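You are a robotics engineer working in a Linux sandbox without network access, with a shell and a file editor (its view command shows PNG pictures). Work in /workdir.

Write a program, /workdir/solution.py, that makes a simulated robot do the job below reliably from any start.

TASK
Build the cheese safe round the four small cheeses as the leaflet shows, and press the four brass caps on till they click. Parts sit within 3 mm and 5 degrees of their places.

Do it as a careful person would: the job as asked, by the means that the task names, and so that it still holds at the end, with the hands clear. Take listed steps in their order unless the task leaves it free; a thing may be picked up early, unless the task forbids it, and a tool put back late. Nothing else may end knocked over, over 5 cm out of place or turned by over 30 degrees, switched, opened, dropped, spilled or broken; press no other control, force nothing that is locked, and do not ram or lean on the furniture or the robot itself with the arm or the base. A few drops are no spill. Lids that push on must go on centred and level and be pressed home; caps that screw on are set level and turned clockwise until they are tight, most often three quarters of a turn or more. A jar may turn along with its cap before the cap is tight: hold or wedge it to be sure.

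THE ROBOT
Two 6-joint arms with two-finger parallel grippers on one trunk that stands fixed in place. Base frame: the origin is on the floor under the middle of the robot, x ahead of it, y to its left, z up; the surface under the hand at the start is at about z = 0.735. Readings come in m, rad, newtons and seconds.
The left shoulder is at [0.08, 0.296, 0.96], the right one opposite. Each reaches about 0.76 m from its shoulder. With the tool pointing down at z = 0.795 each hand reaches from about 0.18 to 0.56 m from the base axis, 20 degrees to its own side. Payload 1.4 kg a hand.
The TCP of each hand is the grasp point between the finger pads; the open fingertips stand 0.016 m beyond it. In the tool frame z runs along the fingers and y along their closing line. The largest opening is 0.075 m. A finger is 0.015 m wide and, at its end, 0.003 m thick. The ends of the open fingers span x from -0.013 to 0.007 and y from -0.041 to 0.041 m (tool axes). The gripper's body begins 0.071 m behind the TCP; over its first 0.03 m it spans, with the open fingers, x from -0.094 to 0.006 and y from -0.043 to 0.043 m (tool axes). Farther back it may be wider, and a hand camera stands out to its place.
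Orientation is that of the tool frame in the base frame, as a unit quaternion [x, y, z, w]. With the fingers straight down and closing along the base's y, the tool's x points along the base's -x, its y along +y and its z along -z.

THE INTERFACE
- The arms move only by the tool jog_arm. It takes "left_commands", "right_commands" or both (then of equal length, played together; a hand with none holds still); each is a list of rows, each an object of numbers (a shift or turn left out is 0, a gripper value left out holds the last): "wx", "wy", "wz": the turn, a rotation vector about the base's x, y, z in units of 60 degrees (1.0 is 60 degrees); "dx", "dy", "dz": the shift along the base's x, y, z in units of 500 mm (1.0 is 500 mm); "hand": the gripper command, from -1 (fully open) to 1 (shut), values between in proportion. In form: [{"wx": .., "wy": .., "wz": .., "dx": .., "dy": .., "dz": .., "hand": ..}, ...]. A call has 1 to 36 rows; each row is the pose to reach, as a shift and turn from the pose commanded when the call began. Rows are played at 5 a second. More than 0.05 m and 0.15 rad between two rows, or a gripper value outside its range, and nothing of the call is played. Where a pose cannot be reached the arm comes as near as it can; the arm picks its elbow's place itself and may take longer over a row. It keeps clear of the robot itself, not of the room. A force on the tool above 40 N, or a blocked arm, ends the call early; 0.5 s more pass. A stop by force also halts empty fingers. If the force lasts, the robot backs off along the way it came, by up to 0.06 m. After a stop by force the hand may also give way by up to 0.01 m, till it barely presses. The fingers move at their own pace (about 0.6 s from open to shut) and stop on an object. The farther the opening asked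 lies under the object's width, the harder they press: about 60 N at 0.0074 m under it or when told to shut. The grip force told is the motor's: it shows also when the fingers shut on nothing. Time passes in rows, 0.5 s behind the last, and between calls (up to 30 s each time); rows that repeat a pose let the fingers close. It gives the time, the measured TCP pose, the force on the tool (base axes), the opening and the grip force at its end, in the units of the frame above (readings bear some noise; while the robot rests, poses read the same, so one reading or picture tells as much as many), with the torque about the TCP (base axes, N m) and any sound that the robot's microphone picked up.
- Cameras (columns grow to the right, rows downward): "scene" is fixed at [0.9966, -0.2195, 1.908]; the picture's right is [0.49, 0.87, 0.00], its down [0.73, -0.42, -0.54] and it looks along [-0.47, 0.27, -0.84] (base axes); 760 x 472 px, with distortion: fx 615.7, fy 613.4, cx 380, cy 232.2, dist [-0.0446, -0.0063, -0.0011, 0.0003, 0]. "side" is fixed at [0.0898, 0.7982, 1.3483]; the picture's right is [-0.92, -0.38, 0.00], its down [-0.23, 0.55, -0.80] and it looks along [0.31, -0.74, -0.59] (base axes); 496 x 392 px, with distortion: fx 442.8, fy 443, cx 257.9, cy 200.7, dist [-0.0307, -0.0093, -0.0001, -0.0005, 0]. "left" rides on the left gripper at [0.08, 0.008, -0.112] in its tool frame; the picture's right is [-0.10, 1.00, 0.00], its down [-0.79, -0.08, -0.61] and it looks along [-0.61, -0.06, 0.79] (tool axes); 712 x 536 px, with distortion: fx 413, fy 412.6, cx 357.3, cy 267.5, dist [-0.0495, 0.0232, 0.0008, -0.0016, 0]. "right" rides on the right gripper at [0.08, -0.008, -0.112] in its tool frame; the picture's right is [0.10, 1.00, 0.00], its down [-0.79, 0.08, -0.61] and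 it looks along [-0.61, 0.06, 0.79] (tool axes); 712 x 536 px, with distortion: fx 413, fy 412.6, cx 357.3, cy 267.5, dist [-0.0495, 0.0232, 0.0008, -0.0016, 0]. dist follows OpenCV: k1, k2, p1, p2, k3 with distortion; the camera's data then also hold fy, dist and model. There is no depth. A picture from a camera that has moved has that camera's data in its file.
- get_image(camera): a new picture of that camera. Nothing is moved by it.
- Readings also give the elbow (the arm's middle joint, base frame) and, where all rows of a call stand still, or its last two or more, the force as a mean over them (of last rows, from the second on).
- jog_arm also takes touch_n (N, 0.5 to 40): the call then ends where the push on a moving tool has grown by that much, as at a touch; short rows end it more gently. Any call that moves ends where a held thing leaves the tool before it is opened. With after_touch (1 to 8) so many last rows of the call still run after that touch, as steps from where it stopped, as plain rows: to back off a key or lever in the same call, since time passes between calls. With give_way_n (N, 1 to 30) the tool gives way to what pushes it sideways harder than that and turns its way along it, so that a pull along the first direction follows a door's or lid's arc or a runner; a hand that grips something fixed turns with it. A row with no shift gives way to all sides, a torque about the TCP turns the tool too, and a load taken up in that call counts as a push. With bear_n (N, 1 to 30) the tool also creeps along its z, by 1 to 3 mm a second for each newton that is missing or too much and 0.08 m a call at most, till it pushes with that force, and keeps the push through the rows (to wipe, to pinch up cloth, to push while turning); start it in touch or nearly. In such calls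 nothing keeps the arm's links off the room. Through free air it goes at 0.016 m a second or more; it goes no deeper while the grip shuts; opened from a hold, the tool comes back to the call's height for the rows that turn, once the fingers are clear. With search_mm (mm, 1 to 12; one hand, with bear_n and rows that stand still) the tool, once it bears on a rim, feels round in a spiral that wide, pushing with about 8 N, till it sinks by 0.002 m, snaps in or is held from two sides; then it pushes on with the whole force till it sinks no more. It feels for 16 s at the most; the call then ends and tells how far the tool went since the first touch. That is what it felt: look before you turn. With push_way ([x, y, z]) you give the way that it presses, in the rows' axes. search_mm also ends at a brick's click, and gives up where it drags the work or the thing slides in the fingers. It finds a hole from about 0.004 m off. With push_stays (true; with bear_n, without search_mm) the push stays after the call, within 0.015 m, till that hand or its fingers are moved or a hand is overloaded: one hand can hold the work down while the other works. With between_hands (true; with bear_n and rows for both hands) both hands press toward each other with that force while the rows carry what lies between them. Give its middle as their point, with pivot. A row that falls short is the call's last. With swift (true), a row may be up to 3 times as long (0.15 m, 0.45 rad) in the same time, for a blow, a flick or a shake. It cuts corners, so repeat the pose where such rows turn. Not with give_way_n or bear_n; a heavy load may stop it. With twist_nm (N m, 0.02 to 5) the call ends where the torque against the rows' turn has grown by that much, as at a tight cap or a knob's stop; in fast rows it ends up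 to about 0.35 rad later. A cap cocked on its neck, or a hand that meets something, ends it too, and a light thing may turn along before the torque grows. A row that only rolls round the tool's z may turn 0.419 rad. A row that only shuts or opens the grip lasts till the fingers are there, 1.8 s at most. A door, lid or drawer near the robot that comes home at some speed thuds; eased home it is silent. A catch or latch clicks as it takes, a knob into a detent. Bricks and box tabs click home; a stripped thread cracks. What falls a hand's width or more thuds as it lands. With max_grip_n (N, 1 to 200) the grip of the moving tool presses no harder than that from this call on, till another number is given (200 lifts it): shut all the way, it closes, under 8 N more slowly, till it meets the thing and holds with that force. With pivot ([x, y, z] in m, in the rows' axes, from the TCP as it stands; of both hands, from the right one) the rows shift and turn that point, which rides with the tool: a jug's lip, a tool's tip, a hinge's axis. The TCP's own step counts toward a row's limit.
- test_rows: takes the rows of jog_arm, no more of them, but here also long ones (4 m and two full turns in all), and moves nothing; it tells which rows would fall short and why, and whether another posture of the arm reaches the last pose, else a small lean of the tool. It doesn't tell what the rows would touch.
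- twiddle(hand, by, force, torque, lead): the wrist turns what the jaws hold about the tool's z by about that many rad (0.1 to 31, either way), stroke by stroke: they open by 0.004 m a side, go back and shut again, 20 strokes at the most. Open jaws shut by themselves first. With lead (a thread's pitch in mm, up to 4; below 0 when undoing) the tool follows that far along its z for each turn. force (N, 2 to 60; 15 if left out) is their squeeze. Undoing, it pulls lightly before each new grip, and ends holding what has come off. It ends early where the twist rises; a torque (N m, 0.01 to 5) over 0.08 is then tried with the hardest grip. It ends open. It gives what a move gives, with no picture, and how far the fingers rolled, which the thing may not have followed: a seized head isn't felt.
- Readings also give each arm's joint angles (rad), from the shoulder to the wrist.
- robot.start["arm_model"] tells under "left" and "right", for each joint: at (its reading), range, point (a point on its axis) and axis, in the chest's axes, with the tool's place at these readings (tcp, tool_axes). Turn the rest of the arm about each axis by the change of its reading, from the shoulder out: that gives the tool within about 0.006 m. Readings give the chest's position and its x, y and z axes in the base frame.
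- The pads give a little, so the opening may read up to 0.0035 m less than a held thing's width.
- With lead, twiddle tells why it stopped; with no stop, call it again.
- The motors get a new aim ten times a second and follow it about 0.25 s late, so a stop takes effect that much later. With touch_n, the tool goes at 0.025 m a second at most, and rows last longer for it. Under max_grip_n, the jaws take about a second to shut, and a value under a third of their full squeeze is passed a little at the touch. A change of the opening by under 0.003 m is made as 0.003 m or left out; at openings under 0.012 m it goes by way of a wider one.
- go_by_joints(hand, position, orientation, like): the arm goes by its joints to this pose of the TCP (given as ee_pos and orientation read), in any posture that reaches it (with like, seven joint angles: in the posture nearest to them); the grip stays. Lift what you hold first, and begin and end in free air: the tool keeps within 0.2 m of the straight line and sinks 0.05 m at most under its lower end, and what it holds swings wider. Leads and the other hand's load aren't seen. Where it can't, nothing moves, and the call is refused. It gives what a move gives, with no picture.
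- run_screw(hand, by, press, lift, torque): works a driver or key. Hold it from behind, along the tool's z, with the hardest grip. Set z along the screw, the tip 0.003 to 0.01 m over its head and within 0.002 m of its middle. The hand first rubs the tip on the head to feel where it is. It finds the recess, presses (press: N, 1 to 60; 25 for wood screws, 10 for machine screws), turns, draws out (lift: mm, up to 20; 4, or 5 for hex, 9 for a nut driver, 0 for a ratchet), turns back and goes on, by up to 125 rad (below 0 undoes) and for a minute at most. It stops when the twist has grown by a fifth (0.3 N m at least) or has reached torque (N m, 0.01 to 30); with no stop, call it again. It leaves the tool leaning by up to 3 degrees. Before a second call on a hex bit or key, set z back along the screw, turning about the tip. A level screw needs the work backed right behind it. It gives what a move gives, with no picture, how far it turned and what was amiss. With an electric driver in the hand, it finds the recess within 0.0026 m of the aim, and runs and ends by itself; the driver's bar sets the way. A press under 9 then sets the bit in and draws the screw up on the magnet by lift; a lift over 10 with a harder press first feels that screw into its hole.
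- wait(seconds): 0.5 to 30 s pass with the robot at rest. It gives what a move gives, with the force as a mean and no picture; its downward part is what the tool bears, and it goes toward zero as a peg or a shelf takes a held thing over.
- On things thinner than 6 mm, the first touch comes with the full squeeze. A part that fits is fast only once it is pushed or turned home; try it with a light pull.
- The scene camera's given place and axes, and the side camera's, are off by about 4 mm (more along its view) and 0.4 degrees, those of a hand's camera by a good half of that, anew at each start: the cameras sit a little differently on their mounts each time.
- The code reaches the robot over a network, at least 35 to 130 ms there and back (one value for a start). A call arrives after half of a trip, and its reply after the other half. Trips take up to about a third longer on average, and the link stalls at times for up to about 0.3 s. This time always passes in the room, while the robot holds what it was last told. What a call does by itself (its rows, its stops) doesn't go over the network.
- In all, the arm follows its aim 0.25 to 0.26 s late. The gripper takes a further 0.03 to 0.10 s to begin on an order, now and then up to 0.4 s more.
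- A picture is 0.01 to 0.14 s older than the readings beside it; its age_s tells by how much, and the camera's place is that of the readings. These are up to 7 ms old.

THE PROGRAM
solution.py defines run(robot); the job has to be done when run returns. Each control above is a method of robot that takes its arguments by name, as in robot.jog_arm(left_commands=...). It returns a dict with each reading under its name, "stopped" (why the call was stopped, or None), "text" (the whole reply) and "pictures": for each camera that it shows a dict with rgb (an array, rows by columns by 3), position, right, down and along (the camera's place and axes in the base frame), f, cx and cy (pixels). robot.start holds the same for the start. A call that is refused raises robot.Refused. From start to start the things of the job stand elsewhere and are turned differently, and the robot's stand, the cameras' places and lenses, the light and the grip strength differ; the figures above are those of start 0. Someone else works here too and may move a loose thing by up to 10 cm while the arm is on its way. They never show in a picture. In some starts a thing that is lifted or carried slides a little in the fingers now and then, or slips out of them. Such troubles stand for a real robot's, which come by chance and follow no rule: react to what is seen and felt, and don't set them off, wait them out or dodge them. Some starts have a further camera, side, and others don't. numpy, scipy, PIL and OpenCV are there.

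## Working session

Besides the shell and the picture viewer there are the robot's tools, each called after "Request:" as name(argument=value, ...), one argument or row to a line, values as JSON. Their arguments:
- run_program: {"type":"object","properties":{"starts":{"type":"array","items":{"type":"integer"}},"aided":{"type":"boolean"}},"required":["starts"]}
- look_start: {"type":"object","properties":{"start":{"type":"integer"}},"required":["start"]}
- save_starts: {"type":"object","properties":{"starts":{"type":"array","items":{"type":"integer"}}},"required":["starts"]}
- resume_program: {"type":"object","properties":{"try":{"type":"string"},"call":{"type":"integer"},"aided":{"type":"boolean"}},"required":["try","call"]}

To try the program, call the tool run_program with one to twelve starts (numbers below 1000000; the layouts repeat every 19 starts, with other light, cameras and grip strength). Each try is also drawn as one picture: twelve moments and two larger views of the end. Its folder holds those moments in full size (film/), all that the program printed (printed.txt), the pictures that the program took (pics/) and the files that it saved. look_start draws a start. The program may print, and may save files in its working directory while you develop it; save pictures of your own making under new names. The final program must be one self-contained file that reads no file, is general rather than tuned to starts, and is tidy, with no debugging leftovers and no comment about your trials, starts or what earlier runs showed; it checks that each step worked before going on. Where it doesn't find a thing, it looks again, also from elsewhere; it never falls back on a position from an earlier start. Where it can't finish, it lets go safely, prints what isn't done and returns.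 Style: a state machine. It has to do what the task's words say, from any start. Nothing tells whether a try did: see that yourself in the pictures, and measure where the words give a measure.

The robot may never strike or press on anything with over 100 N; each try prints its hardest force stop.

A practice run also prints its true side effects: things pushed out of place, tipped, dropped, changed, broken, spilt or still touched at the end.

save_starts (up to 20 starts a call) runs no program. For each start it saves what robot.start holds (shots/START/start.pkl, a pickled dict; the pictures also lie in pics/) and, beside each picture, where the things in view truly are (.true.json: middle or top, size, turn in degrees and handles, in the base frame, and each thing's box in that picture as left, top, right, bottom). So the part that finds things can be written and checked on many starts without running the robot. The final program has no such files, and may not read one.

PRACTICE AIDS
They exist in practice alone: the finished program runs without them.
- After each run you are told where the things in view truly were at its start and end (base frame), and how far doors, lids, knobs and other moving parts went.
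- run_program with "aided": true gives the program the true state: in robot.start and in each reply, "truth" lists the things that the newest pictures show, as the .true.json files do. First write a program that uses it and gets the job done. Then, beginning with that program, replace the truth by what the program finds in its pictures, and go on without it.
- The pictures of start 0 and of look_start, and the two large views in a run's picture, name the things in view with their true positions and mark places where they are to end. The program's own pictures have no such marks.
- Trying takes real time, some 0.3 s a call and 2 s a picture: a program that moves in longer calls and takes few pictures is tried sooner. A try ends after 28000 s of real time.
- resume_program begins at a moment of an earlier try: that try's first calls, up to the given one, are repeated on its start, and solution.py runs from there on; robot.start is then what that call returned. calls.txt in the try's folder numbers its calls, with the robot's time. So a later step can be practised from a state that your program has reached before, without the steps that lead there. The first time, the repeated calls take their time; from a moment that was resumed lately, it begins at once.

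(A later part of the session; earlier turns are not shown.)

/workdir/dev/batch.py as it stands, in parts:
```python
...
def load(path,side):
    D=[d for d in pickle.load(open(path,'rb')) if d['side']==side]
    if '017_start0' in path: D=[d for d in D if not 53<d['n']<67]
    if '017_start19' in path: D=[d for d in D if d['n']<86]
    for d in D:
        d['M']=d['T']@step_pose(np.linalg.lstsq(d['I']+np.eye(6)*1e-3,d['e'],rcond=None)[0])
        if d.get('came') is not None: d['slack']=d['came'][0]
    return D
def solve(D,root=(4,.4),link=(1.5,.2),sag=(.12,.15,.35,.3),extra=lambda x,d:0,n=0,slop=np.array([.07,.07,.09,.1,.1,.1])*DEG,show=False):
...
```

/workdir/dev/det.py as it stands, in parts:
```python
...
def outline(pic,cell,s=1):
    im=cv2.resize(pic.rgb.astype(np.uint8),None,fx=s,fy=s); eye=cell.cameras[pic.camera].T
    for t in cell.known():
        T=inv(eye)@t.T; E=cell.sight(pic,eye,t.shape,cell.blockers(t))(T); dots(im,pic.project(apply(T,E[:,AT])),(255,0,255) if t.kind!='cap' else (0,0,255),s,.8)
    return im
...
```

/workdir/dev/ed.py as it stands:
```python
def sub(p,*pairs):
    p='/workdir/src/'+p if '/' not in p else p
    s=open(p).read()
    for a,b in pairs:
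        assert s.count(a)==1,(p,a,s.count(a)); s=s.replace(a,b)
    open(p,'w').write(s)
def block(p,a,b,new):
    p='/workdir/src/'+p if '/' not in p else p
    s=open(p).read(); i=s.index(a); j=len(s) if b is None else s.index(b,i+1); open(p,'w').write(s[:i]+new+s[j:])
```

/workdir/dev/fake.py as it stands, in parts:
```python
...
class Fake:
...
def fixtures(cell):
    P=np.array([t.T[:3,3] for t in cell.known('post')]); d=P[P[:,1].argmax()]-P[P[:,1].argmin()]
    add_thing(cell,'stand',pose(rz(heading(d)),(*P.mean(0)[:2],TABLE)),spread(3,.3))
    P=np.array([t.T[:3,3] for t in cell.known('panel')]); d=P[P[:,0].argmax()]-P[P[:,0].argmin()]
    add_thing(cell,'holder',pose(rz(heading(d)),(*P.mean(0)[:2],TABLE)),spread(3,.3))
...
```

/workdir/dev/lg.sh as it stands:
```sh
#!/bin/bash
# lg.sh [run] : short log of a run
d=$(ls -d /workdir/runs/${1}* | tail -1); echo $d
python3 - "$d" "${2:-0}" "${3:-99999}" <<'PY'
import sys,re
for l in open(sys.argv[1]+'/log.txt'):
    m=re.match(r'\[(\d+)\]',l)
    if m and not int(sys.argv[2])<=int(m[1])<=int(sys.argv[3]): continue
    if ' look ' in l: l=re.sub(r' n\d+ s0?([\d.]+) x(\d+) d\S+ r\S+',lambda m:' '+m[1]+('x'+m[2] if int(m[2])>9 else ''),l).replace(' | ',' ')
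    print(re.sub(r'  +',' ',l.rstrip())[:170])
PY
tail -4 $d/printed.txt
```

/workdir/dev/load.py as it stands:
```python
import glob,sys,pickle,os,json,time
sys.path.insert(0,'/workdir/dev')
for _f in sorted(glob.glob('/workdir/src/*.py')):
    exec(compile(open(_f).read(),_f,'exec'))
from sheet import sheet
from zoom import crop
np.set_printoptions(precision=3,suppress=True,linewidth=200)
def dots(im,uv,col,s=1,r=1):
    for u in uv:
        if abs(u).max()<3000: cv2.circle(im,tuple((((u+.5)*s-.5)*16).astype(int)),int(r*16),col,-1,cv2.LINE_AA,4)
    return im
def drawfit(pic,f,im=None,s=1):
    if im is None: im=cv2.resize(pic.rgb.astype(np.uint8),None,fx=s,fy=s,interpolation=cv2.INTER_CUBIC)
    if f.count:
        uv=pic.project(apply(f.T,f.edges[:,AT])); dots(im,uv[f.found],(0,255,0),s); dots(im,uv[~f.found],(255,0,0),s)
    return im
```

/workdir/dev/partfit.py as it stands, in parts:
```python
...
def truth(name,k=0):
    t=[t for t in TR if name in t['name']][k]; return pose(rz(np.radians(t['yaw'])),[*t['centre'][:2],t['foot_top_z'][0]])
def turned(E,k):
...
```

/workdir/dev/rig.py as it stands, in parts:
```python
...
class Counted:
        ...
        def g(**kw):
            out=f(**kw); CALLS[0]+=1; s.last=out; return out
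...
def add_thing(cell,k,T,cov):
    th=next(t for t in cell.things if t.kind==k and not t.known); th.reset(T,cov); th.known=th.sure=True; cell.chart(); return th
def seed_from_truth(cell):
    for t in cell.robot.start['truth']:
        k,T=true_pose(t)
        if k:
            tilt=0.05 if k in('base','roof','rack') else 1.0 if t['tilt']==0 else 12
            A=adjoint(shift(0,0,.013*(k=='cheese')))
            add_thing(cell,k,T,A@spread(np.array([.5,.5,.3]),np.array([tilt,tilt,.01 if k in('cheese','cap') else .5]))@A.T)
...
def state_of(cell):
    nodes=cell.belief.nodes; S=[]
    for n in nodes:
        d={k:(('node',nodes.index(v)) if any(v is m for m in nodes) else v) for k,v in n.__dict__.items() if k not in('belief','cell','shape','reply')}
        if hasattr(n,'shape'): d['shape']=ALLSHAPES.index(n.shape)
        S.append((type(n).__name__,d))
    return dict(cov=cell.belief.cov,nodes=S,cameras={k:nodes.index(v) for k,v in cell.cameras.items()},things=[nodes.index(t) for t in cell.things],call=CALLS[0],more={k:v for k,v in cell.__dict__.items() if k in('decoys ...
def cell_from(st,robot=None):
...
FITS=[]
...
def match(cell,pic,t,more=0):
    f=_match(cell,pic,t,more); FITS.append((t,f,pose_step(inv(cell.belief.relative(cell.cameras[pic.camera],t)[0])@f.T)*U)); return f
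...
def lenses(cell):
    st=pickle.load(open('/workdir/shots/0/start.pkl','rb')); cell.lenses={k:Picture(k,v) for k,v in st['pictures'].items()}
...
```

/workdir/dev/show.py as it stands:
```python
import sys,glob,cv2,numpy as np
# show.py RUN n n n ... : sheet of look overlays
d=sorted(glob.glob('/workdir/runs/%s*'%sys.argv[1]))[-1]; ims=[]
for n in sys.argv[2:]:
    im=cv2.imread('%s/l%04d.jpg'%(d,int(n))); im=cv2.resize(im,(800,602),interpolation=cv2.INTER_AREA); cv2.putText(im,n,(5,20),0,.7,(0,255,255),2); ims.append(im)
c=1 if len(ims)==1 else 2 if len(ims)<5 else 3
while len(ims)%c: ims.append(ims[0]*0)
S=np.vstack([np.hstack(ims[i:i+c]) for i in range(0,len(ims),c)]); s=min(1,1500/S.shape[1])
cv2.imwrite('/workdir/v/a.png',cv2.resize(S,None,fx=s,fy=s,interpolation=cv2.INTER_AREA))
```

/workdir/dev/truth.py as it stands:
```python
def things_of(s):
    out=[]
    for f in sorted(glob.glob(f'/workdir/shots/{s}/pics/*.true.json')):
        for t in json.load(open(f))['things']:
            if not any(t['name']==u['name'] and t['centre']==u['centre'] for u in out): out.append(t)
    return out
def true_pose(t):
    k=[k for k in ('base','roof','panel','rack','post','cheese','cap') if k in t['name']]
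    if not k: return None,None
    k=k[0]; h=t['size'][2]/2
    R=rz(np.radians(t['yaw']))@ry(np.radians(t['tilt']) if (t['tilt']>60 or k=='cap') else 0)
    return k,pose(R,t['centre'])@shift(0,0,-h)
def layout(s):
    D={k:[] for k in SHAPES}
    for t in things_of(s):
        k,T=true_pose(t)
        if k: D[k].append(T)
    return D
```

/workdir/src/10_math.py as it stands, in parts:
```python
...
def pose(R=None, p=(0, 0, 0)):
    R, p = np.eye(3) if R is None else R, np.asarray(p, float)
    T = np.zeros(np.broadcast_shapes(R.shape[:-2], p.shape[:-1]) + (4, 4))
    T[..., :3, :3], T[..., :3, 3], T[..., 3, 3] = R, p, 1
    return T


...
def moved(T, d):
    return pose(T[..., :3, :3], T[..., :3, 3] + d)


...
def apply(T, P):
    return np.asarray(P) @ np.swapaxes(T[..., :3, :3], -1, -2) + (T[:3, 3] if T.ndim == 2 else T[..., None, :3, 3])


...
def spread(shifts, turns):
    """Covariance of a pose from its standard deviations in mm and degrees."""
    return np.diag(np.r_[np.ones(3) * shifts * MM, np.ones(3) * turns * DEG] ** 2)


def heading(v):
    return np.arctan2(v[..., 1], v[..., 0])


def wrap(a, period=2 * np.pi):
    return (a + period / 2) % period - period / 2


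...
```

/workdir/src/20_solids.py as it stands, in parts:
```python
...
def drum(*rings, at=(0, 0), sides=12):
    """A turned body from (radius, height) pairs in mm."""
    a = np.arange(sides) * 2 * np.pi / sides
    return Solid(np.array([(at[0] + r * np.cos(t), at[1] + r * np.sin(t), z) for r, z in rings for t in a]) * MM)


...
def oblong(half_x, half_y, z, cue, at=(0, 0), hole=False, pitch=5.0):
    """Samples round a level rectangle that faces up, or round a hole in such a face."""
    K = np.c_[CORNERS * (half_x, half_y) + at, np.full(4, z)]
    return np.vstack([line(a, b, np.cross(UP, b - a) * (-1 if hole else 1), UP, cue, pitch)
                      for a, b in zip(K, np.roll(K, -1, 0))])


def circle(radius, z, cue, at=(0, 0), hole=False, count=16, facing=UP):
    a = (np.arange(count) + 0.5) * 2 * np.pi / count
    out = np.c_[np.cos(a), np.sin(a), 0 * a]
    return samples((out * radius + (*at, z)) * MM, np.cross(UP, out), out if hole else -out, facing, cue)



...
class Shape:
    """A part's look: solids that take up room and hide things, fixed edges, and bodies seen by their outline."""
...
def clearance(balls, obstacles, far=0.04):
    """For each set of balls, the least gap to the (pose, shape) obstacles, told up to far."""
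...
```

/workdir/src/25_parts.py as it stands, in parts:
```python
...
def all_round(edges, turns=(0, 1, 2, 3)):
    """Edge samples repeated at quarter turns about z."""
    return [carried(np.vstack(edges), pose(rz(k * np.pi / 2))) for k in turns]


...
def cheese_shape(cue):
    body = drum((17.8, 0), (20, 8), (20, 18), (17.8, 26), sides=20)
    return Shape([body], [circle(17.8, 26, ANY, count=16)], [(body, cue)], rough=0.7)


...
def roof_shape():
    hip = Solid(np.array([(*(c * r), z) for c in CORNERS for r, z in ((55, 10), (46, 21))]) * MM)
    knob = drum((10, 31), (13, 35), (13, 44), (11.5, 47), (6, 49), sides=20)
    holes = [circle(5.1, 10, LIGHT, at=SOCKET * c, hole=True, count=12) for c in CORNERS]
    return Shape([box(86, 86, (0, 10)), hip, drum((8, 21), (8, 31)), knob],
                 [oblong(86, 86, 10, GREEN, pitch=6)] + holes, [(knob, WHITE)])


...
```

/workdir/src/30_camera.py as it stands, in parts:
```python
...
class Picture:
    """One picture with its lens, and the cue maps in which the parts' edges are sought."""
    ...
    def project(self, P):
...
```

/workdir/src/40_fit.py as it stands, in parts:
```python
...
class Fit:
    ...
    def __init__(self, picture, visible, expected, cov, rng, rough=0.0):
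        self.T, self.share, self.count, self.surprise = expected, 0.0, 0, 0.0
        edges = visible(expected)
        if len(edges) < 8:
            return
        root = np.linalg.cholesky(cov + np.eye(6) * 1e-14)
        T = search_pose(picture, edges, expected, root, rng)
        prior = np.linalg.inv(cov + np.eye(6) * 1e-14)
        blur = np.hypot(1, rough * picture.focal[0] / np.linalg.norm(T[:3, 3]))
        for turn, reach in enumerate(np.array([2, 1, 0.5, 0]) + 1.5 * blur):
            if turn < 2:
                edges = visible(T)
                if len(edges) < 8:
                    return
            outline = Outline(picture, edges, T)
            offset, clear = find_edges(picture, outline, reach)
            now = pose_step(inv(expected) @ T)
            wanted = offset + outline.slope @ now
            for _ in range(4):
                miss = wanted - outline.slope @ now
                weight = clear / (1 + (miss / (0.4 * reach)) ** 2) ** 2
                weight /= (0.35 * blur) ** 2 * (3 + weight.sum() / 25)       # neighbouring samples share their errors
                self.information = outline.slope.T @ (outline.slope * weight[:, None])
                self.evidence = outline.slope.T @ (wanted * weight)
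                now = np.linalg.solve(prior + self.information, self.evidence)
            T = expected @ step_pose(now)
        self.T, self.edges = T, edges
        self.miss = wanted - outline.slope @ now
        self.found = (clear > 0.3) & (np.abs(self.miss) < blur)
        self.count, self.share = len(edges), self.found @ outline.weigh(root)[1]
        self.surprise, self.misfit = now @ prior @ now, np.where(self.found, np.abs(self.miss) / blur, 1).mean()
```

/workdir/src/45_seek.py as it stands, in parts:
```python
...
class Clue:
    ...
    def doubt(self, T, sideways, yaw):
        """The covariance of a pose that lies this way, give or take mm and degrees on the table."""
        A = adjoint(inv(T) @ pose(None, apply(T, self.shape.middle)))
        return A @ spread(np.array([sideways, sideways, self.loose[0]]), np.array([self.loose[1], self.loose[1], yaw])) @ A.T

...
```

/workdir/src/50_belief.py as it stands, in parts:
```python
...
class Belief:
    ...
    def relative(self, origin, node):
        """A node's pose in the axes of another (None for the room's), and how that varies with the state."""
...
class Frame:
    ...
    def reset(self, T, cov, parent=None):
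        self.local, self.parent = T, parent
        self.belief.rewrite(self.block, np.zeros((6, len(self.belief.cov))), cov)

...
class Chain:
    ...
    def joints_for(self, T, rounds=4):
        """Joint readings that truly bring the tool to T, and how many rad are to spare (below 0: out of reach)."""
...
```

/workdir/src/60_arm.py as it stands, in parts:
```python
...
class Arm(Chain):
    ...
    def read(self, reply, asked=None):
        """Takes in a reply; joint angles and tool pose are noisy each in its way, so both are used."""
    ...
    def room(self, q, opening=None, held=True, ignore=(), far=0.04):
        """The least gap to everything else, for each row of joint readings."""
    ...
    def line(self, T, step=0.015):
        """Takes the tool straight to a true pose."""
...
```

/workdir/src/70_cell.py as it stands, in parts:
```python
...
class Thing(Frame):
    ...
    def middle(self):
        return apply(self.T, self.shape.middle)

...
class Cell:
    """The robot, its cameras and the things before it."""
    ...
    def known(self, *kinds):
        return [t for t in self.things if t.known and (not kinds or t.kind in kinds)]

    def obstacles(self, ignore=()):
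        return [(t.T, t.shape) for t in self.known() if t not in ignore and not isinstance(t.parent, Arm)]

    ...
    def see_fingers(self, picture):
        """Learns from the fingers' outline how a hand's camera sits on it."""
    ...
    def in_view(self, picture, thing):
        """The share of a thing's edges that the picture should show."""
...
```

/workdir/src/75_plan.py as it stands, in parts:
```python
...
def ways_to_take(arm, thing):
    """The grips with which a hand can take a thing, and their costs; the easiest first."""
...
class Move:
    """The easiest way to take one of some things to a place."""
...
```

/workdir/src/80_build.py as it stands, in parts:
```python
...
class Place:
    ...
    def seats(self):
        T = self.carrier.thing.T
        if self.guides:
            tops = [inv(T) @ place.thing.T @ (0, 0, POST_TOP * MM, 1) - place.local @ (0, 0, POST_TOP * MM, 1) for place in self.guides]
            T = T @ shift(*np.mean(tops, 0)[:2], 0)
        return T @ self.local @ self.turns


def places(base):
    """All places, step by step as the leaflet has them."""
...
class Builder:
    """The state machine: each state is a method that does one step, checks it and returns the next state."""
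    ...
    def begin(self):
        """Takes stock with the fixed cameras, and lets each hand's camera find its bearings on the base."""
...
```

```bash
cd /workdir; dev/lg.sh 021_start3 | cut -c1-150; cat > dev/t3.py <<'EOF'
exec(open('/workdir/dev/rig.py').read())
for r,n in (('021_start0',0),('021_start1',1),('021_start2',2),('021_start3',3)):
    cell=cell_from(pickle.load(open(sorted(glob.glob('runs/%s/b*.pkl'%r))[-1],'rb'))); D=layout(n); B=cell.known('base')[0]
    for k in('base','roof','cheese'):
        for T in D[k]:
            m=apply(T,SHAPES[k].middle); t=min(cell.known(k),key=lambda t:np.linalg.norm(t.middle-m)); print(n,k,(t.middle-m)*1e3,np.sqrt(np.diag(cell.belief.doubt(B,t)))*U)
EOF
python3 dev/t3.py
```

```text
/workdir/runs/021_start3
[0] == begin
[0] look scene 0.0s
[0] found base [0.49 0.06 0.75] 1.41
[0] found roof [ 0.41 -0.3 0.76] 1.32
[0] found holder [0.41 0.3 0.79] 1.38
[0] found stand [0.62 0.28 0.81] 1.11
[0] found leaflet [0.81 0.08 0.87] 1.24
[0] found rack [ 0.58 -0.13 0.76] 1.19
[0] found cheese [0.36 0.12 0.75] 1.44
[0] found cheese [0.31 0.18 0.75] 1.4
[0] found cheese [0.45 0.18 0.75] 1.33
[0] found cheese [ 0.34 -0.05 0.76] 1.28
[0] found cap [ 0.47 -0.17 0.74] 1.35
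[0] found cap [ 0.59 -0.24 0.74] 1.29
[0] found cap [0.64 0.05 0.75] 1.28
[0] found cap [ 0.37 -0.12 0.74] 1.16
[0] look side 0.1s base0 .95 !rack0 .35
[0] look left 0.2s base0 .97 rack0 .76 holder0 .68
[0] again cheese [0.36 0.11 0.75]
[0] again cheese [0.31 0.18 0.75]
[0] found cheese [0.36 0.11 0.76] 1.19
[0] look right 0.4s base0 .86 roof0 .53 rack0 .62 panel3 .81 roof0 .52 roof0 .63x19 roof0 .69
[0] again cheese [ 0.34 -0.05 0.76]
[0] again cap [ 0.36 -0.12 0.74]
[0] found cheese [ 0.33 -0.05 0.76] 1.4
[0] found cheese [0.31 0.18 0.76] 1.34
[0] found cap [ 0.37 -0.12 0.74] 1.21
[0] == overview
[5] look scene 0.1s base0 .95 !roof0 .24 rack0 .75 panel3 .93
[6] look side 0.1s roof0 .93 base0 .75 !panel3 .53 rack0 .62
[8] look left 0.1s base0 .99 panel1 .87 !roof0 .52 panel2 .92
[8] again rack [ 0.58 -0.13 0.76]
[8] again cheese [0.45 0.18 0.75]
[8] found rack [ 0.58 -0.13 0.76] 1.02
[8] found cheese [0.44 0.18 0.76] 1.39
[10] look right 0.1s base0 .89 rack0 .75 panel0 .90 panel1 .77
[10] again cap [ 0.47 -0.17 0.74]
[10] found cap [ 0.47 -0.17 0.74] 1.34
[10] == survey
[12] look left 0.1s base0 .95 panel2 1.00 panel3 .93 panel1 .94 stand0 .74
[12] == survey
[14] look left 0.1s rack0 .76 leaflet0 .66
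[14] == survey
[16] look right 0.1s rack0 .72
[16] again cap [ 0.59 -0.24 0.74]
[16] found cap [ 0.59 -0.24 0.75] 1.24
[16] == survey
[18] look left 0.1s base0 .98 rack0 .78 post0 .94
[18] again cap [0.64 0.05 0.75]
[18] found cap [0.64 0.05 0.74] 1.22
[18] == survey
[18] == choose
3 18 53 13 ['roof e11 a0', 'cheese e2 a14', 'cheese e11 a5', 'cheese e10 a5', 'cheese e13 a3']
0 base [ 0.91 -1.83 -0.77] [0. 0. 0. 0. 0. 0.]
0 roof [ 1.94 -2.61  1.24] [0.2  0.16 0.29 0.1  0.1  0.06]
0 cheese [ 1.99 -0.9   1.5 ] [1.31 0.9  1.42 1.31 1.27 6.  ]
0 cheese [-0.39 -8.32  8.09] [0.41 0.86 1.44 1.1  1.23 3.73]
0 cheese [ 0.11  2.64 10.05] [0.41 0.62 1.48 1.06 1.2  3.17]
0 cheese [-1.23 -4.29  9.93] [0.57 0.57 1.53 1.59 1.35 4.05]
1 base [-1.39 -2.3  -0.9 ] [0. 0. 0. 0. 0. 0.]
1 roof [-1.44 -1.99  1.46] [0.15 0.16 0.22 0.08 0.09 0.06]
1 cheese [-0.46  0.17  9.88] [0.49 0.59 1.57 1.39 1.52 4.33]
1 cheese [-1.87 -7.58  9.16] [0.39 0.78 1.49 0.85 1.1  3.6 ]
1 cheese [-0.67 -2.42 -1.33] [0.74 1.36 1.54 1.39 1.35 5.97]
1 cheese [-0.48  3.57  7.  ] [0.41 0.93 1.5  0.98 1.26 3.85]
2 base [ 2.12 -1.21 -0.69] [0. 0. 0. 0. 0. 0.]
2 roof [ 1.62 -1.6   1.12] [0.51 0.52 0.56 0.15 0.14 0.14]
2 cheese [-4.72 -0.52  6.29] [1.87 0.5  2.04 1.44 1.39 5.49]
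2 cheese [ 2.14  1.54 10.85] [0.56 0.62 1.46 1.46 1.37 4.11]
2 cheese [ 5.89 -7.66  2.16] [ 1.93  3.9   0.52  1.15  1.24 10.54]
2 cheese [ 5.69 -5.28  9.14] [0.56 0.69 1.61 1.02 1.39 3.58]
3 base [ 5.24  6.36 -0.54] [0. 0. 0. 0. 0. 0.]
3 roof [ 0.33 15.02  5.58] [0.62 0.59 0.95 0.23 0.25 0.16]
3 cheese [7.07 5.01 0.29] [0.78 1.04 2.71 2.03 2.01 4.22]
3 cheese [ 2.37  5.99 10.86] [0.55 0.42 1.55 1.39 1.23 3.62]
3 cheese [4.4  0.54 7.63] [0.68 1.14 1.9  1.85 1.42 4.12]
3 cheese [ 1.25  7.58 11.89] [0.84 0.59 1.96 1.71 1.56 4.63]
```

```bash
cd /workdir; python3 dev/show.py 021_start3 0 5 6 8
```

```text
(no output)
```

View /workdir/v/a.png

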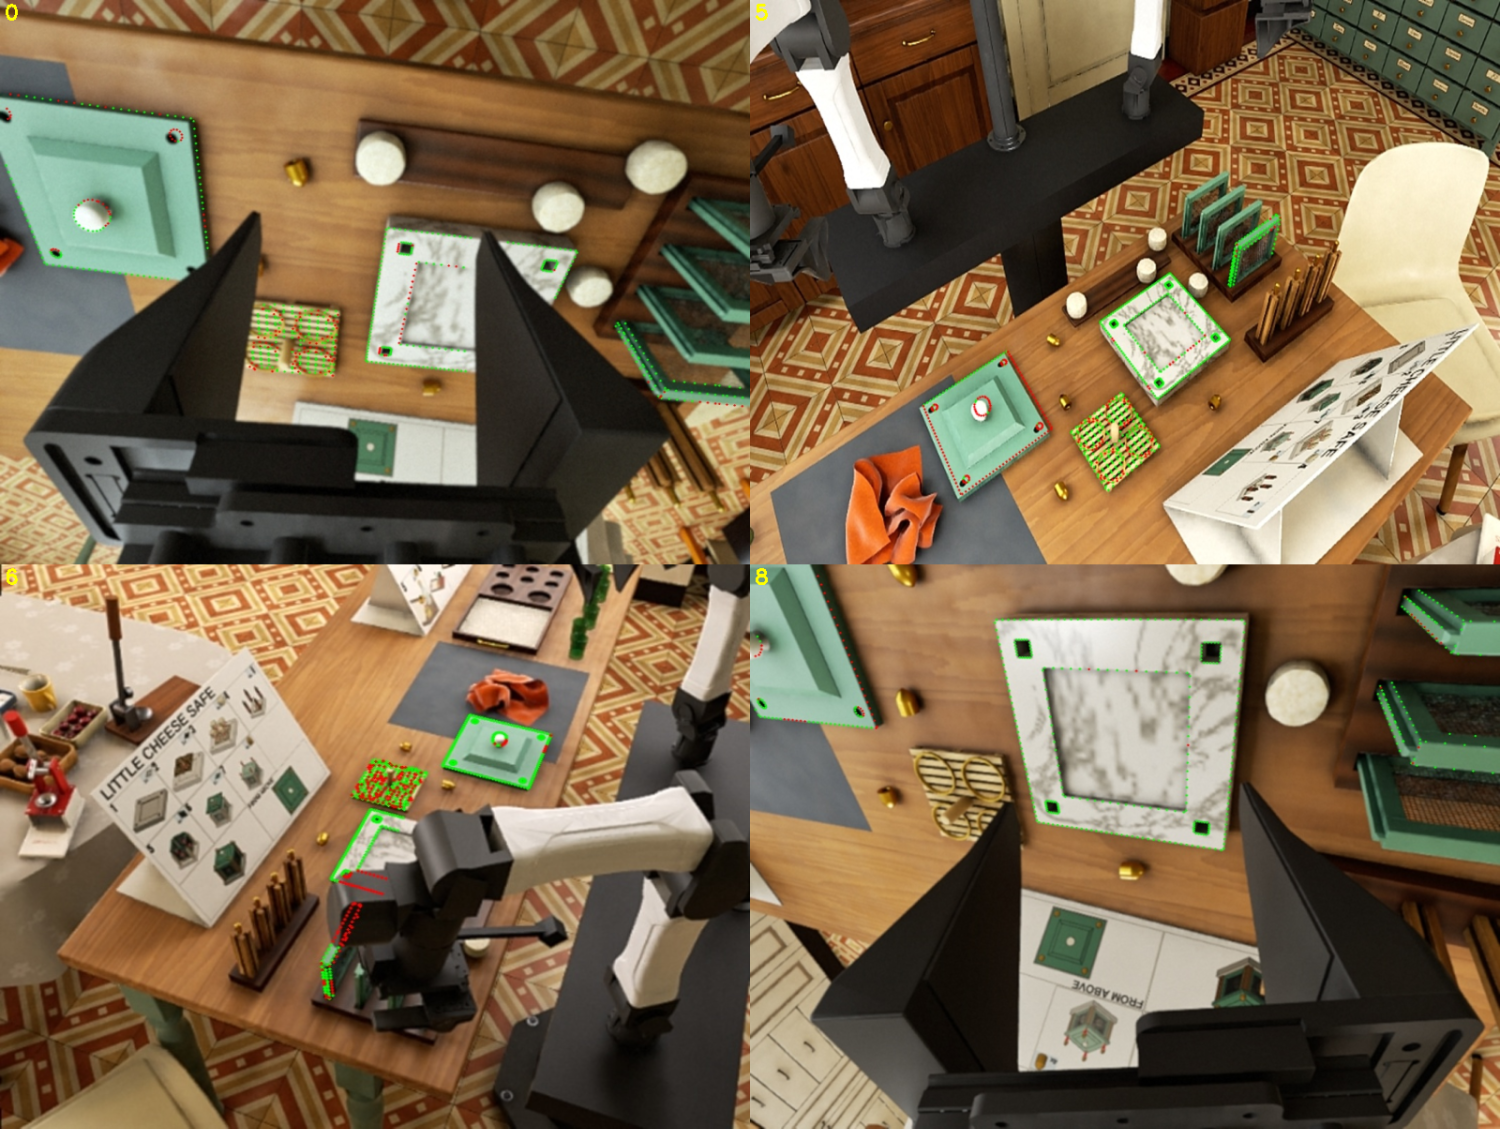

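```bash
cd /workdir; cat > /tmp/e.py <<'EOF'
exec(open('/workdir/dev/ed.py').read())
sub('25_parts.py',('''    return Shape([box(86, 86, (0, 10)), hip, drum((8, 21), (8, 31)), knob],
                 [oblong(86, 86, 10, GREEN, pitch=6)] + holes, [(knob, WHITE)])''','''    plate, eaves = box(86, 86, (0, 10)), line((86, -86, 10), (86, 86, 10), UP * -1, (1, 0, 0), DARK, 10)
    return Shape([plate, hip, drum((8, 21), (8, 31)), knob], all_round([eaves]) + holes, [(plate, GREEN), (knob, WHITE)])'''))
sub('40_fit.py',('''            for _ in range(4):
                miss = wanted - outline.slope @ now
                weight = clear / (1 + (miss / (0.4 * reach)) ** 2) ** 2
                weight /= (0.35 * blur) ** 2 * (3 + weight.sum() / 25)       # neighbouring samples share their errors
                self.information = outline.slope.T @ (outline.slope * weight[:, None])
                self.evidence = outline.slope.T @ (wanted * weight)
                now = np.linalg.solve(prior + self.information, self.evidence)
''','''            for _ in range(4):
                weight = clear / (1 + ((wanted - outline.slope @ now - glare) / (0.4 * reach)) ** 2) ** 2
                weight /= (0.35 * blur) ** 2 * (3 + weight.sum() / 25)       # neighbouring samples share their errors
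                common = weight / (weight.sum() + (0.3 * blur) ** -2)        # all edges may show a little too far out or in
                pull = (outline.slope - common @ outline.slope) * weight[:, None]
                self.information, self.evidence = pull.T @ outline.slope, pull.T @ wanted
                now = np.linalg.solve(prior + self.information, self.evidence)
                glare = common @ (wanted - outline.slope @ now)
'''),('''        prior = np.linalg.inv(cov + np.eye(6) * 1e-14)
''','''        prior, glare = np.linalg.inv(cov + np.eye(6) * 1e-14), 0.0
'''),('''        self.miss = wanted - outline.slope @ now
''','''        self.miss, self.glare = wanted - outline.slope @ now - glare, glare
'''))
EOF
python3 /tmp/e.py
cat > dev/t4.py <<'EOF'
# fits with truth-seeded things: bias of each kind in the hand cameras' start pictures
exec(open('/workdir/dev/rig.py').read()); exec(open('/workdir/dev/fake.py').read()); note=log=lambda *a:0
out={}
for n in range(0,38):
    F=Fake(n); cell=Cell(Counted(F)); seed_from_truth(cell)
    for cam in SIDES: cell.see_fingers(cell.lenses[cam])
    for cam in ('scene','left','right'):
        pic=cell.lenses[cam]; eye=cell.cameras[cam]
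        if not cell.see(pic,cell.known('base')[0]): continue
        for t in cell.known('panel','post','rack'):
            if cell.in_view(pic,t)>.4: cell.see(pic,t)
        for t in cell.known():
            if cell.in_view(pic,t)<.7 or (t.kind=='cheese' and t.T[2,3]%.008>.0005 and abs(t.T[2,3]-.735)>.0005 and abs(t.T[2,3]-.743)>.0005): continue
            f=cell.match(pic,t)
            if f.count:
                R=np.linalg.norm(cell.belief.relative(eye,t)[0][:3,3]); g=cell.match(pic,t,spread(5,3))
                out.setdefault((t.kind,cam=='scene'),[]).append([f.share,f.glare,-f.glare*R/pic.focal[0]*1e3,*((eye.T@g.T)[:3,3]-t.T[:3,3])*1e3])
for k,v in sorted(out.items()): print(k,len(v),'med',np.median(v,0),'p10share',np.percentile(np.array(v)[:,0],10).round(2),'mad',np.median(np.abs(v-np.median(v,0)),0)[1:])
EOF
OMP_NUM_THREADS=1 python3 dev/t4.py
```

```text
bash:  4671 Killed                     OMP_NUM_THREADS=1 python3 dev/t4.py
```

```bash
cd /workdir; free -m; cat /sys/fs/cgroup/memory.max; sed -i 's/    F=Fake(n); cell=Cell/    import gc; gc.collect(); F=Fake(n); cell=Cell/' dev/t4.py; OMP_NUM_THREADS=1 python3 dev/t4.py
```

```text
               total        used        free      shared  buff/cache   available
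Mem:            3984         248        3836          13          47        3736
Swap:              0           0           0cat: /sys/fs/cgroup/memory.max: No such file or directory
bash:  4692 Killed                     OMP_NUM_THREADS=1 python3 dev/t4.py
```

```bash
cd /workdir; (ulimit -v 2500000; OMP_NUM_THREADS=1 python3 dev/t4.py 2>&1 | tail -12)
```

```text
    T = search_pose(picture, edges, expected, root, rng)
  File "/workdir/src/40_fit.py", line 42, in search_pose
    uv = picture.project(P.astype(np.float32))
  File "/workdir/src/30_camera.py", line 24, in project
    bent = np.stack([x * gain + 2 * p1 * x * y + p2 * (r + 2 * x * x),
                     y * gain + 2 * p2 * x * y + p1 * (r + 2 * y * y)], -1)
    return _nx.concatenate(expanded_arrays, axis=axis, out=out,
           ~~~~~~~~~~~~~~~^^^^^^^^^^^^^^^^^^^^^^^^^^^^^^^^^^^^^
                           dtype=dtype, casting=casting)
                           ^^^^^^^^^^^^^^^^^^^^^^^^^^^^^
numpy._core._exceptions._ArrayMemoryError: Unable to allocate 5.66 MiB for an array with shape (1801, 206, 2) and data type float64
```

```bash
cd /workdir; sed -i 's/import gc; gc.collect();/import gc; FITS.clear(); gc.collect();/' dev/t4.py; OMP_NUM_THREADS=1 python3 dev/t4.py
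```

```text
('base', False) 27 med [ 0.97 -0.02  0.02 -0.11 -0.   -0.16] p10share 0.94 mad [0.04 0.05 0.08 0.06 0.1 ]
('base', True) 38 med [ 0.95 -0.09  0.17 -0.03 -0.06  0.38] p10share 0.91 mad [0.03 0.07 0.28 0.21 0.36]
('cap', False) 23 med [ 0.71  0.09 -0.08  0.06 -0.1  -0.57] p10share 0.62 mad [0.06 0.06 0.57 0.39 0.95]
('cap', True) 36 med [ 0.81 -0.02  0.04  0.12  0.16  0.18] p10share 0.69 mad [0.08 0.16 0.57 0.54 0.4 ]
('cheese', False) 127 med [ 0.81 -0.52  0.5  -1.27  0.1   3.97] p10share 0.63 mad [0.13 0.12 0.37 1.34 1.33]
('cheese', True) 120 med [ 0.94 -0.16  0.33  0.01 -0.01  0.07] p10share 0.77 mad [0.07 0.15 0.34 0.26 0.31]
('panel', False) 59 med [ 0.78  0.04 -0.04  1.75 -0.65  0.77] p10share 0.58 mad [0.1  0.09 1.82 1.16 0.94]
('panel', True) 146 med [ 0.79 -0.07  0.16 -0.07 -0.31  1.23] p10share 0.69 mad [0.04 0.11 1.72 0.98 1.2 ]
('post', False) 11 med [ 0.89 -0.02  0.03  2.93  1.01 -2.28] p10share 0.76 mad [0.06 0.07 0.7  1.15 0.47]
('post', True) 149 med [ 0.87  0.03 -0.06 -0.23  0.43 -0.3 ] p10share 0.74 mad [0.04 0.08 0.73 0.68 0.42]
('rack', False) 28 med [ 0.78  0.   -0.01 -0.21  0.05  0.23] p10share 0.72 mad [0.02 0.02 0.37 0.16 0.45]
('rack', True) 34 med [ 0.75  0.08 -0.15  0.11 -0.14  0.55] p10share 0.67 mad [0.05 0.09 0.31 0.13 0.36]
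('roof', False) 22 med [ 0.9  -0.24  0.25 -0.07  0.07  1.65] p10share 0.69 mad [0.05 0.06 0.47 0.59 0.84]
('roof', True) 29 med [ 0.96 -0.16  0.34 -1.18  0.03  0.67] p10share 0.85 mad [0.05 0.1  0.73 0.43 1.2 ]
```

```bash
cd /workdir; python3 - <<'EOF'
exec(open('/workdir/dev/rig.py').read())
print({(t['name'],tuple(t['size']),tuple(t['foot_top_z'])) for n in range(19) for t in things_of(n) if t['tilt']==0 or 'cap' in t['name']})
exec(open('/workdir/dev/ed.py').read())
sub('25_parts.py',('''drum((17.8, 0), (20, 8), (20, 18), (17.8, 26), sides=20)''','''drum((18.3, 0), (20.5, 8), (20.5, 18), (18.3, 26), sides=20)'''),('circle(17.8, 26,','circle(18.2, 26,'),
('box(86, 86, (0, 10)), line((86, -86, 10), (86, 86, 10), UP * -1,','box(86.2, 86.2, (0, 10)), line((86.2, -86, 10), (86.2, 86, 10), -UP,'))
EOF
sed -i 's/for t in cell.known():/for t in cell.known("cheese","roof"):/' dev/t4.py; OMP_NUM_THREADS=1 python3 dev/t4.py
```

```text
{('green roof', (0.172, 0.172, 0.049), (0.735, 0.784)), ('brass acorn cap', (0.018, 0.018, 0.024), (0.735, 0.753)), ('marble base', (0.18, 0.18, 0.028), (0.735, 0.763)), ('small round cheese', (0.041, 0.04, 0.026), (0.735, 0.761)), ('grooved post', (0.022, 0.022, 0.148), (0.741, 0.889)), ('slatted rack', (0.111, 0.111, 0.049), (0.735, 0.784)), ('small round cheese', (0.041, 0.04, 0.026), (0.743, 0.769)), ('mesh panel', (0.127, 0.012, 0.109), (0.74, 0.849))}
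('cheese', False) 127 med [ 0.83 -0.13  0.12 -0.42  0.    1.25] p10share 0.67 mad [0.1  0.09 0.37 0.4  0.83]
('cheese', True) 120 med [ 0.94  0.   -0.01 -0.14  0.01 -0.22] p10share 0.77 mad [0.06 0.13 0.28 0.29 0.28]
('roof', False) 22 med [ 0.91 -0.21  0.22  0.25 -0.26  1.19] p10share 0.71 mad [0.05 0.06 0.51 0.41 0.78]
('roof', True) 29 med [ 0.96 -0.1   0.23 -1.84 -0.19 -0.05] p10share 0.83 mad [0.05 0.11 0.68 0.47 1.48]
```

```bash
cd /workdir; cat >> dev/fake.py <<'EOF'
def staged(n):
    "a cell for layout n with everything known: fixed cameras for leaflet and caps, truth for the rest"
    import gc; FITS.clear(); gc.collect()
    p='/workdir/dev/cells/%d.pkl'%n
    if not os.path.exists(p):
        cell=Cell(Counted(Fake(n))); truth=cell.robot.start['truth']; cell.robot.start['truth']=[t for t in truth if 'cap' not in t['name']]
        seed_from_truth(cell); fixtures(cell)
        for m in (n,n+19):
            c=Cell(Counted(Fake(m))); Builder(c).begin()
            for k in('leaflet','cap'):
                for t in c.known(k):
                    T=moved(t.T,(cell.known('base')[0].T[:3,3]-c.known('base')[0].T[:3,3])*[1,1,0])
                    if len(cell.known(k))<KIT[k] and all(np.linalg.norm(u.T[:3,3]-T[:3,3])>.035 for u in cell.known(k)) and (k!='leaflet' or abs(heading(T[:3,0]))<.15):
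                        if k=='cap': T=pose(rz(heading(T[:3,2]))@ry(np.pi/2),(*T[:2,3],TABLE+.009))
                        add_thing(cell,k,T,spread(1,1))
        os.makedirs('/workdir/dev/cells',exist_ok=True); pickle.dump(state_of(cell),open(p,'wb'))
    F=Fake(n); cell=cell_from(pickle.load(open(p,'rb')),Counted(F)); return cell,F
EOF
cat > dev/feas.py <<'EOF'
exec(open('/workdir/dev/rig.py').read()); exec(open('/workdir/dev/fake.py').read()); note=log=lambda *a:0
for n in [int(a) for a in sys.argv[1:]] or range(19):
    cell,F=staged(n); steps=places(cell.known('base')[0]); out=[]; t0=time.time()
    for step in steps:
        out.append('| '+step[0].kind)
        while not all(p.thing for p in step):
            loose=[t for t in cell.known(step[0].kind) if not t.home]
            if not loose: break
            moves=[Move(cell,loose,p) for p in step if not p.thing]; ok=[m for m in moves if np.isfinite(m.cost)]
            if ok: m=max(ok,key=lambda m:m.cost); th,pl,turn=m.thing,m.place,m.turn; out.append('%s%.1f%s'%(m.arm.side[0],m.cost,'s%d'%(m.short/MM) if m.short else ''))
            else: th,pl,turn=loose[0],moves[0].place,0; out.append('XX(%s)'%''.join(a.side[0] for a in cell.arms.values() if len(ways_to_take(a,th)[0])))
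            th.reset(pl.seats()[turn],spread(1,1)); th.home=True; pl.thing=th
    print(n,' '.join(out),'%.0fs'%(time.time()-t0),[k for k in KIT if len(cell.known(k))<KIT[k]],flush=True)
EOF
export OMP_NUM_THREADS=1; python3 dev/feas.py 0 1 2 3 4 5 6 7 8 9 > /tmp/a.txt 2>&1 & python3 dev/feas.py 10 11 12 13 14 15 16 17 18 > /tmp/b.txt 2>&1; wait; cat /tmp/a.txt /tmp/b.txt
```

```text
0 | rack l0.5 | cheese l0.4 l0.4 l0.4 l0.5 | post l0.5 l0.1 l0.4 l0.2 | panel l1.7 l0.5 l0.5 l0.2 | roof l0.2 | cap r4.8s5 XX() XX() XX() 21s []
1 | rack r0.1 | cheese r0.4 l0.4 r0.4 l0.4 | post l1.0 l0.1 l0.3 l0.1 | panel l2.4 l0.8 l0.6 l0.2 | roof l0.5 | cap XX() XX() XX() XX() 23s []
2 | rack r0.5 | cheese l0.5 l0.5 l0.5 l2.5 | post l1.0 l0.2 l0.8 l0.3 | panel l3.7 l0.7 l0.8 l0.3 | roof r0.8 | cap l4.0s5 r3.4s5 XX() XX() 17s []
3 | rack r0.3 | cheese l0.7 l0.4 l0.4 l1.5 | post l1.3 l1.0 l1.0 l0.8 | panel r4.1s16 l1.0 l0.6 l0.5 | roof r0.5 | cap r4.2s5 r5.4s5 XX() XX() 17s []
4 | rack l0.5 | cheese l0.4 l0.4 l0.4 l0.6 | post l0.6 l0.2 l0.3 l0.2 | panel r4.0s16 l0.8 l0.5 l0.2 | roof l0.2 | cap r4.4s5 r4.8s5 r4.2s5 XX() 21s []
5 | rack r0.5 | cheese l0.7 l0.6 l0.4 l0.4 | post l1.3 l1.0 l0.8 l0.2 | panel r2.2 r2.6s8 l0.5 l0.5 | roof r0.8 | cap r3.9s5 r6.7s5 XX() XX() 21s []
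6 | rack r0.5 | cheese l0.7 l0.5 l0.9 l2.5 | post l1.3 l0.8 l0.8 l0.2 | panel r4.1s16 l0.9 l0.7 l0.5 | roof r0.8 | cap r3.4s5 XX() XX() XX() 15s []
7 | rack r0.5 | cheese l0.5 l0.4 l0.5 l0.5 | post l1.1 l1.0 l1.1 l0.7 | panel l4.8 l0.7 l0.9 l0.3 | roof l0.8 | cap l4.2s5 r8.4s5 XX() XX() 24s []
8 | rack r0.5 | cheese l0.7 l0.6 l0.5 l0.4 | post l1.4 l0.9 l0.8 l0.2 | panel r7.0s8 l1.3 l0.6 l0.5 | roof r0.8 | cap l6.4s5 XX() XX() XX() 23s []
9 | rack r0.9 | cheese l0.5 l0.4 l0.4 l0.4 | post l1.0 l0.2 l0.8 l0.4 | panel r5.6s8 l0.8 l0.6 l0.4 | roof l0.5 | cap l3.5s5 r4.5s5 r4.5s5 XX() 25s []
10 | rack r0.1 | cheese r0.4 l0.4 l0.4 l0.6 | post l1.0 l0.1 l0.2 l0.0 | panel r1.5 l0.6 l0.5 l0.2 | roof r0.4 | cap r4.2s5 l4.2s5 XX() XX() 23s []
11 | rack r0.5 | cheese l0.5 l0.4 l0.4 l0.4 | post l1.0 l1.9 l1.0 l0.8 | panel r4.2 l0.7 l0.7 l0.3 | roof l0.5 | cap r3.4s5 XX() XX() XX() 22s []
12 | rack r0.2 | cheese l0.4 l0.4 r0.5 l0.7 | post l1.0 l0.7 l0.4 l0.3 | panel l2.0 l0.7 l0.5 l0.2 | roof r0.5 | cap XX() XX() XX() XX() 20s []
13 | rack r0.9 | cheese l0.9 l0.9 l0.5 l0.4 | post l1.8 l1.3 l1.2 l0.4 | panel r4.0s16 r2.9 l0.9 l1.4 | roof l0.8 | cap r3.7s5 r6.2s5 XX() XX() 12s []
14 | rack r0.5 | cheese l0.4 l0.4 l0.5 l1.1 | post l0.8 l0.2 l0.8 l0.2 | panel l2.8 l0.7 l0.3 l0.2 | roof l0.3 | cap r4.2s5 l6.9s5 XX() XX() 19s []
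15 | rack r0.9 | cheese l0.9 l0.7 l1.1 XX() | post l1.8 l1.0 l1.1 XX(l) | panel r6.3s8 l1.7 l1.5 l2.2 | roof r0.8 | cap r3.4s5 r3.4s5 r7.0s5 XX() 11s []
16 | rack XX() | cheese r0.7 r0.4 r0.5 r0.5 | post l2.1 l1.8 l0.9 l0.4 | panel r1.7 r1.7 r2.9 l1.0 | roof r0.5 | cap r3.6s5 r4.2s5 r4.2s5 XX(r) 18s []
17 | rack r0.3 | cheese l0.4 l0.5 l0.9 l1.1 | post l1.0 l0.2 l0.6 l0.3 | panel r2.7s8 l0.6 l0.6 l0.2 | roof r0.5 | cap r3.7s5 r4.3s5 r4.2s5 XX() 14s []
18 | rack r0.3 | cheese l0.7 l0.4 l0.5 r0.7 | post l1.6 l1.0 l1.2 l0.6 | panel l5.2 r1.5 l0.5 l0.5 | roof r0.5 | cap l6.6s5 XX() XX() XX() 20s []
```

```bash
cd /workdir; cat > dev/t3.py <<'EOF'
exec(open('/workdir/dev/rig.py').read()); exec(open('/workdir/dev/fake.py').read()); note=log=lambda *a:0
cell,F=staged(1); how=HANDLING['cap']
for t in cell.known('cap'):
    print(t.T[:3,3],t.T[:3,2])
    for arm in cell.arms.values():
        g=(how.turns[:,None]@how.grips).reshape(-1,4,4); T=t.T@g; q,sp=arm.joints_for(T,2); ok=sp>.05
        if ok.any():
            gap=arm.room(q[ok],how.wide,False,(arm.other,t),.025); print(arm.side,ok.sum(),np.sort(gap)[::-1][:8]*1e3,len(ways_to_take(arm,t)[0]))
EOF
python3 dev/t3.py
```

```text
[0.58 0.05 0.74] [ 0.18 -0.98  0.  ]
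left 22 [ -3.96  -7.72  -8.29  -9.35 -18.83 -19.01 -19.26 -19.72] 0
right 102 [-0.33 -0.54 -0.73 -0.88 -1.5  -1.97 -2.21 -3.96] 0
[ 0.66 -0.18  0.74] [0.1  0.99 0.  ]
right 61 [-3.96 -4.34 -4.71 -5.04 -5.35 -7.29 -7.29 -7.6 ] 0
[ 0.58 -0.06  0.74] [0.56 0.83 0.  ]
left 80 [-3.96 -3.96 -4.19 -4.34 -4.4  -4.59 -4.71 -4.83] 0
right 2 [-17.68 -25.83] 0
[ 0.71 -0.17  0.74] [ 0.28 -0.96  0.  ]
right 67 [-7.29 -7.29 -7.48 -7.65 -7.81 -7.9  -7.94 -8.17] 0
```

```bash
cd /workdir; cat > dev/t3.py <<'EOF'
exec(open('/workdir/dev/rig.py').read()); exec(open('/workdir/dev/fake.py').read()); note=log=lambda *a:0
for n in range(19):
    cell,F=staged(n); o=[]
    for t in cell.known('cap','cheese','rack','roof'):
        d,arm=min((np.linalg.norm((t.middle-a.root)[:2]),a.side) for a in cell.arms.values()); a=cell.arms[arm]
        ang=abs(wrap(heading(t.T[:3,2])-heading(t.middle-a.root),np.pi))/DEG
        g=clearance(np.r_[t.middle,0][None,None],cell.obstacles([t]),.1)[0]
        if d>.53 or (g<.045): o.append('%s %.2f,%.2f d%.3f%s g%.0f'%(t.kind,*t.middle[:2],d,' a%.0f'%ang if t.kind=='cap' else '',g*1e3))
    print(n,' | '.join(o))
EOF
python3 dev/t3.py
```

```text
0 cheese 0.28,0.02 d0.355 g43 | cap 0.65,-0.07 d0.630 a70 g70
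1 cap 0.58,0.04 d0.583 a53 g40 | cap 0.66,-0.17 d0.612 a72 g41 | cap 0.58,-0.05 d0.577 a31 g35 | cap 0.71,-0.18 d0.662 a84 g45
2 rack 0.58,-0.07 d0.571 g91 | cheese 0.63,0.20 d0.578 g44 | cap 0.61,0.12 d0.575 a26 g36 | cap 0.74,0.49 d0.701 a17 g100
3 rack 0.57,-0.14 d0.537 g93 | cheese 0.35,0.10 d0.352 g39 | cheese 0.44,0.17 d0.400 g37 | cheese 0.30,0.17 d0.276 g39 | cap 0.64,0.04 d0.637 a13 g65
4 cheese 0.43,0.28 d0.374 g37 | cap 0.47,-0.16 d0.434 a29 g36 | cap 0.45,-0.20 d0.403 a41 g37 | cap 0.64,-0.22 d0.590 a34 g100 | cap 0.58,0.10 d0.556 a74 g34
5 rack 0.57,-0.14 d0.540 g76 | cap 0.63,-0.23 d0.577 a36 g32 | cap 0.72,-0.18 d0.675 a67 g52 | cap 0.48,-0.09 d0.469 a80 g38
6 rack 0.58,-0.17 d0.535 g100 | cheese 0.65,0.11 d0.618 g56 | cheese 0.42,-0.11 d0.408 g41 | cap 0.63,-0.29 d0.573 a46 g47 | cap 0.70,-0.24 d0.644 a56 g67 | cap 0.57,-0.29 d0.513 a26 g40 | cap 0.52,-0.29 d0.463 a84 g36
7 rack 0.59,-0.09 d0.572 g95 | cap 0.64,0.02 d0.644 a82 g52 | cap 0.75,-0.21 d0.691 a11 g79
8 rack 0.59,-0.17 d0.548 g100 | cap 0.64,0.09 d0.614 a69 g52 | cap 0.78,-0.17 d0.729 a21 g30 | cap 0.66,-0.02 d0.667 a20 g42
9 rack 0.59,-0.06 d0.581 g88 | cap 0.75,-0.14 d0.711 a54 g58 | cap 0.64,-0.21 d0.590 a45 g80
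10 cheese 0.35,0.17 d0.318 g39 | cap 0.60,-0.11 d0.572 a74 g27 | cap 0.64,-0.31 d0.575 a79 g44 | cap 0.60,-0.26 d0.543 a51 g46
11 rack 0.56,-0.10 d0.545 g95 | cheese 0.34,0.22 d0.291 g44 | cap 0.64,0.02 d0.643 a65 g55 | cap 0.63,0.15 d0.588 a27 g54 | cap 0.61,-0.21 d0.557 a9 g61
12 cheese 0.27,0.16 d0.248 g43 | cheese 0.24,-0.13 d0.253 g38 | cap 0.57,-0.04 d0.573 a82 g36 | cap 0.60,-0.24 d0.539 a5 g50
13 rack 0.62,-0.15 d0.583 g93 | cheese 0.38,0.15 d0.353 g43 | cap 0.47,-0.09 d0.462 a53 g27 | cap 0.66,-0.28 d0.596 a75 g67 | cap 0.33,-0.18 d0.297 a2 g25 | cap 0.73,-0.33 d0.673 a89 g45
14 rack 0.58,-0.20 d0.533 g100 | cheese 0.52,-0.03 d0.530 g53 | cap 0.45,-0.02 d0.481 a28 g43 | cap 0.70,0.54 d0.686 a22 g100 | cap 0.57,0.24 d0.510 a82 g32
15 rack 0.66,-0.16 d0.618 g91 | cheese 0.67,0.04 d0.664 g56 | cap 0.54,-0.14 d0.507 a9 g36 | cap 0.55,-0.28 d0.488 a81 g44 | cap 0.62,-0.30 d0.560 a13 g64 | cap 0.56,-0.18 d0.515 a76 g41
16 rack 0.77,-0.31 d0.706 g95 | cheese 0.44,-0.23 d0.389 g44 | cap 0.59,-0.25 d0.532 a4 g63 | cap 0.50,-0.33 d0.444 a1 g36 | cap 0.66,-0.34 d0.604 a17 g51 | cap 0.50,-0.24 d0.448 a89 g44
17 cheese 0.61,0.11 d0.578 g51 | cap 0.61,-0.25 d0.553 a28 g88 | cap 0.60,-0.04 d0.602 a20 g49 | cap 0.60,-0.10 d0.574 a44 g40
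18 rack 0.57,-0.14 d0.536 g97 | cap 0.62,-0.25 d0.561 a27 g42 | cap 0.72,-0.23 d0.669 a80 g61 | cap 0.64,-0.04 d0.634 a48 g56
```

```bash
cd /workdir; cat > dev/t3.py <<'EOF'
exec(open('/workdir/dev/rig.py').read()); exec(open('/workdir/dev/fake.py').read()); note=log=lambda *a:0
ims=[]
for n in (8,9,7,16,15,13):
    cell,F=staged(n); pic=Picture('scene',F.start['pictures']['scene']); im=pic.rgb.astype(np.uint8).copy()
    for t in cell.known('cap'):
        u=pic.project(apply(inv(pic.given),t.middle)); cv2.circle(im,tuple(u.astype(int)),16,(255,0,255),1)
    cv2.putText(im,str(n),(5,20),0,.7,(255,255,0),2); ims.append(cv2.resize(im,(760,472)))
cv2.imwrite('v/a.png',np.vstack([np.hstack(ims[i:i+2]) for i in range(0,len(ims),2)])[:,:,::-1])
EOF
python3 dev/t3.py
```

```text
(no output)
```

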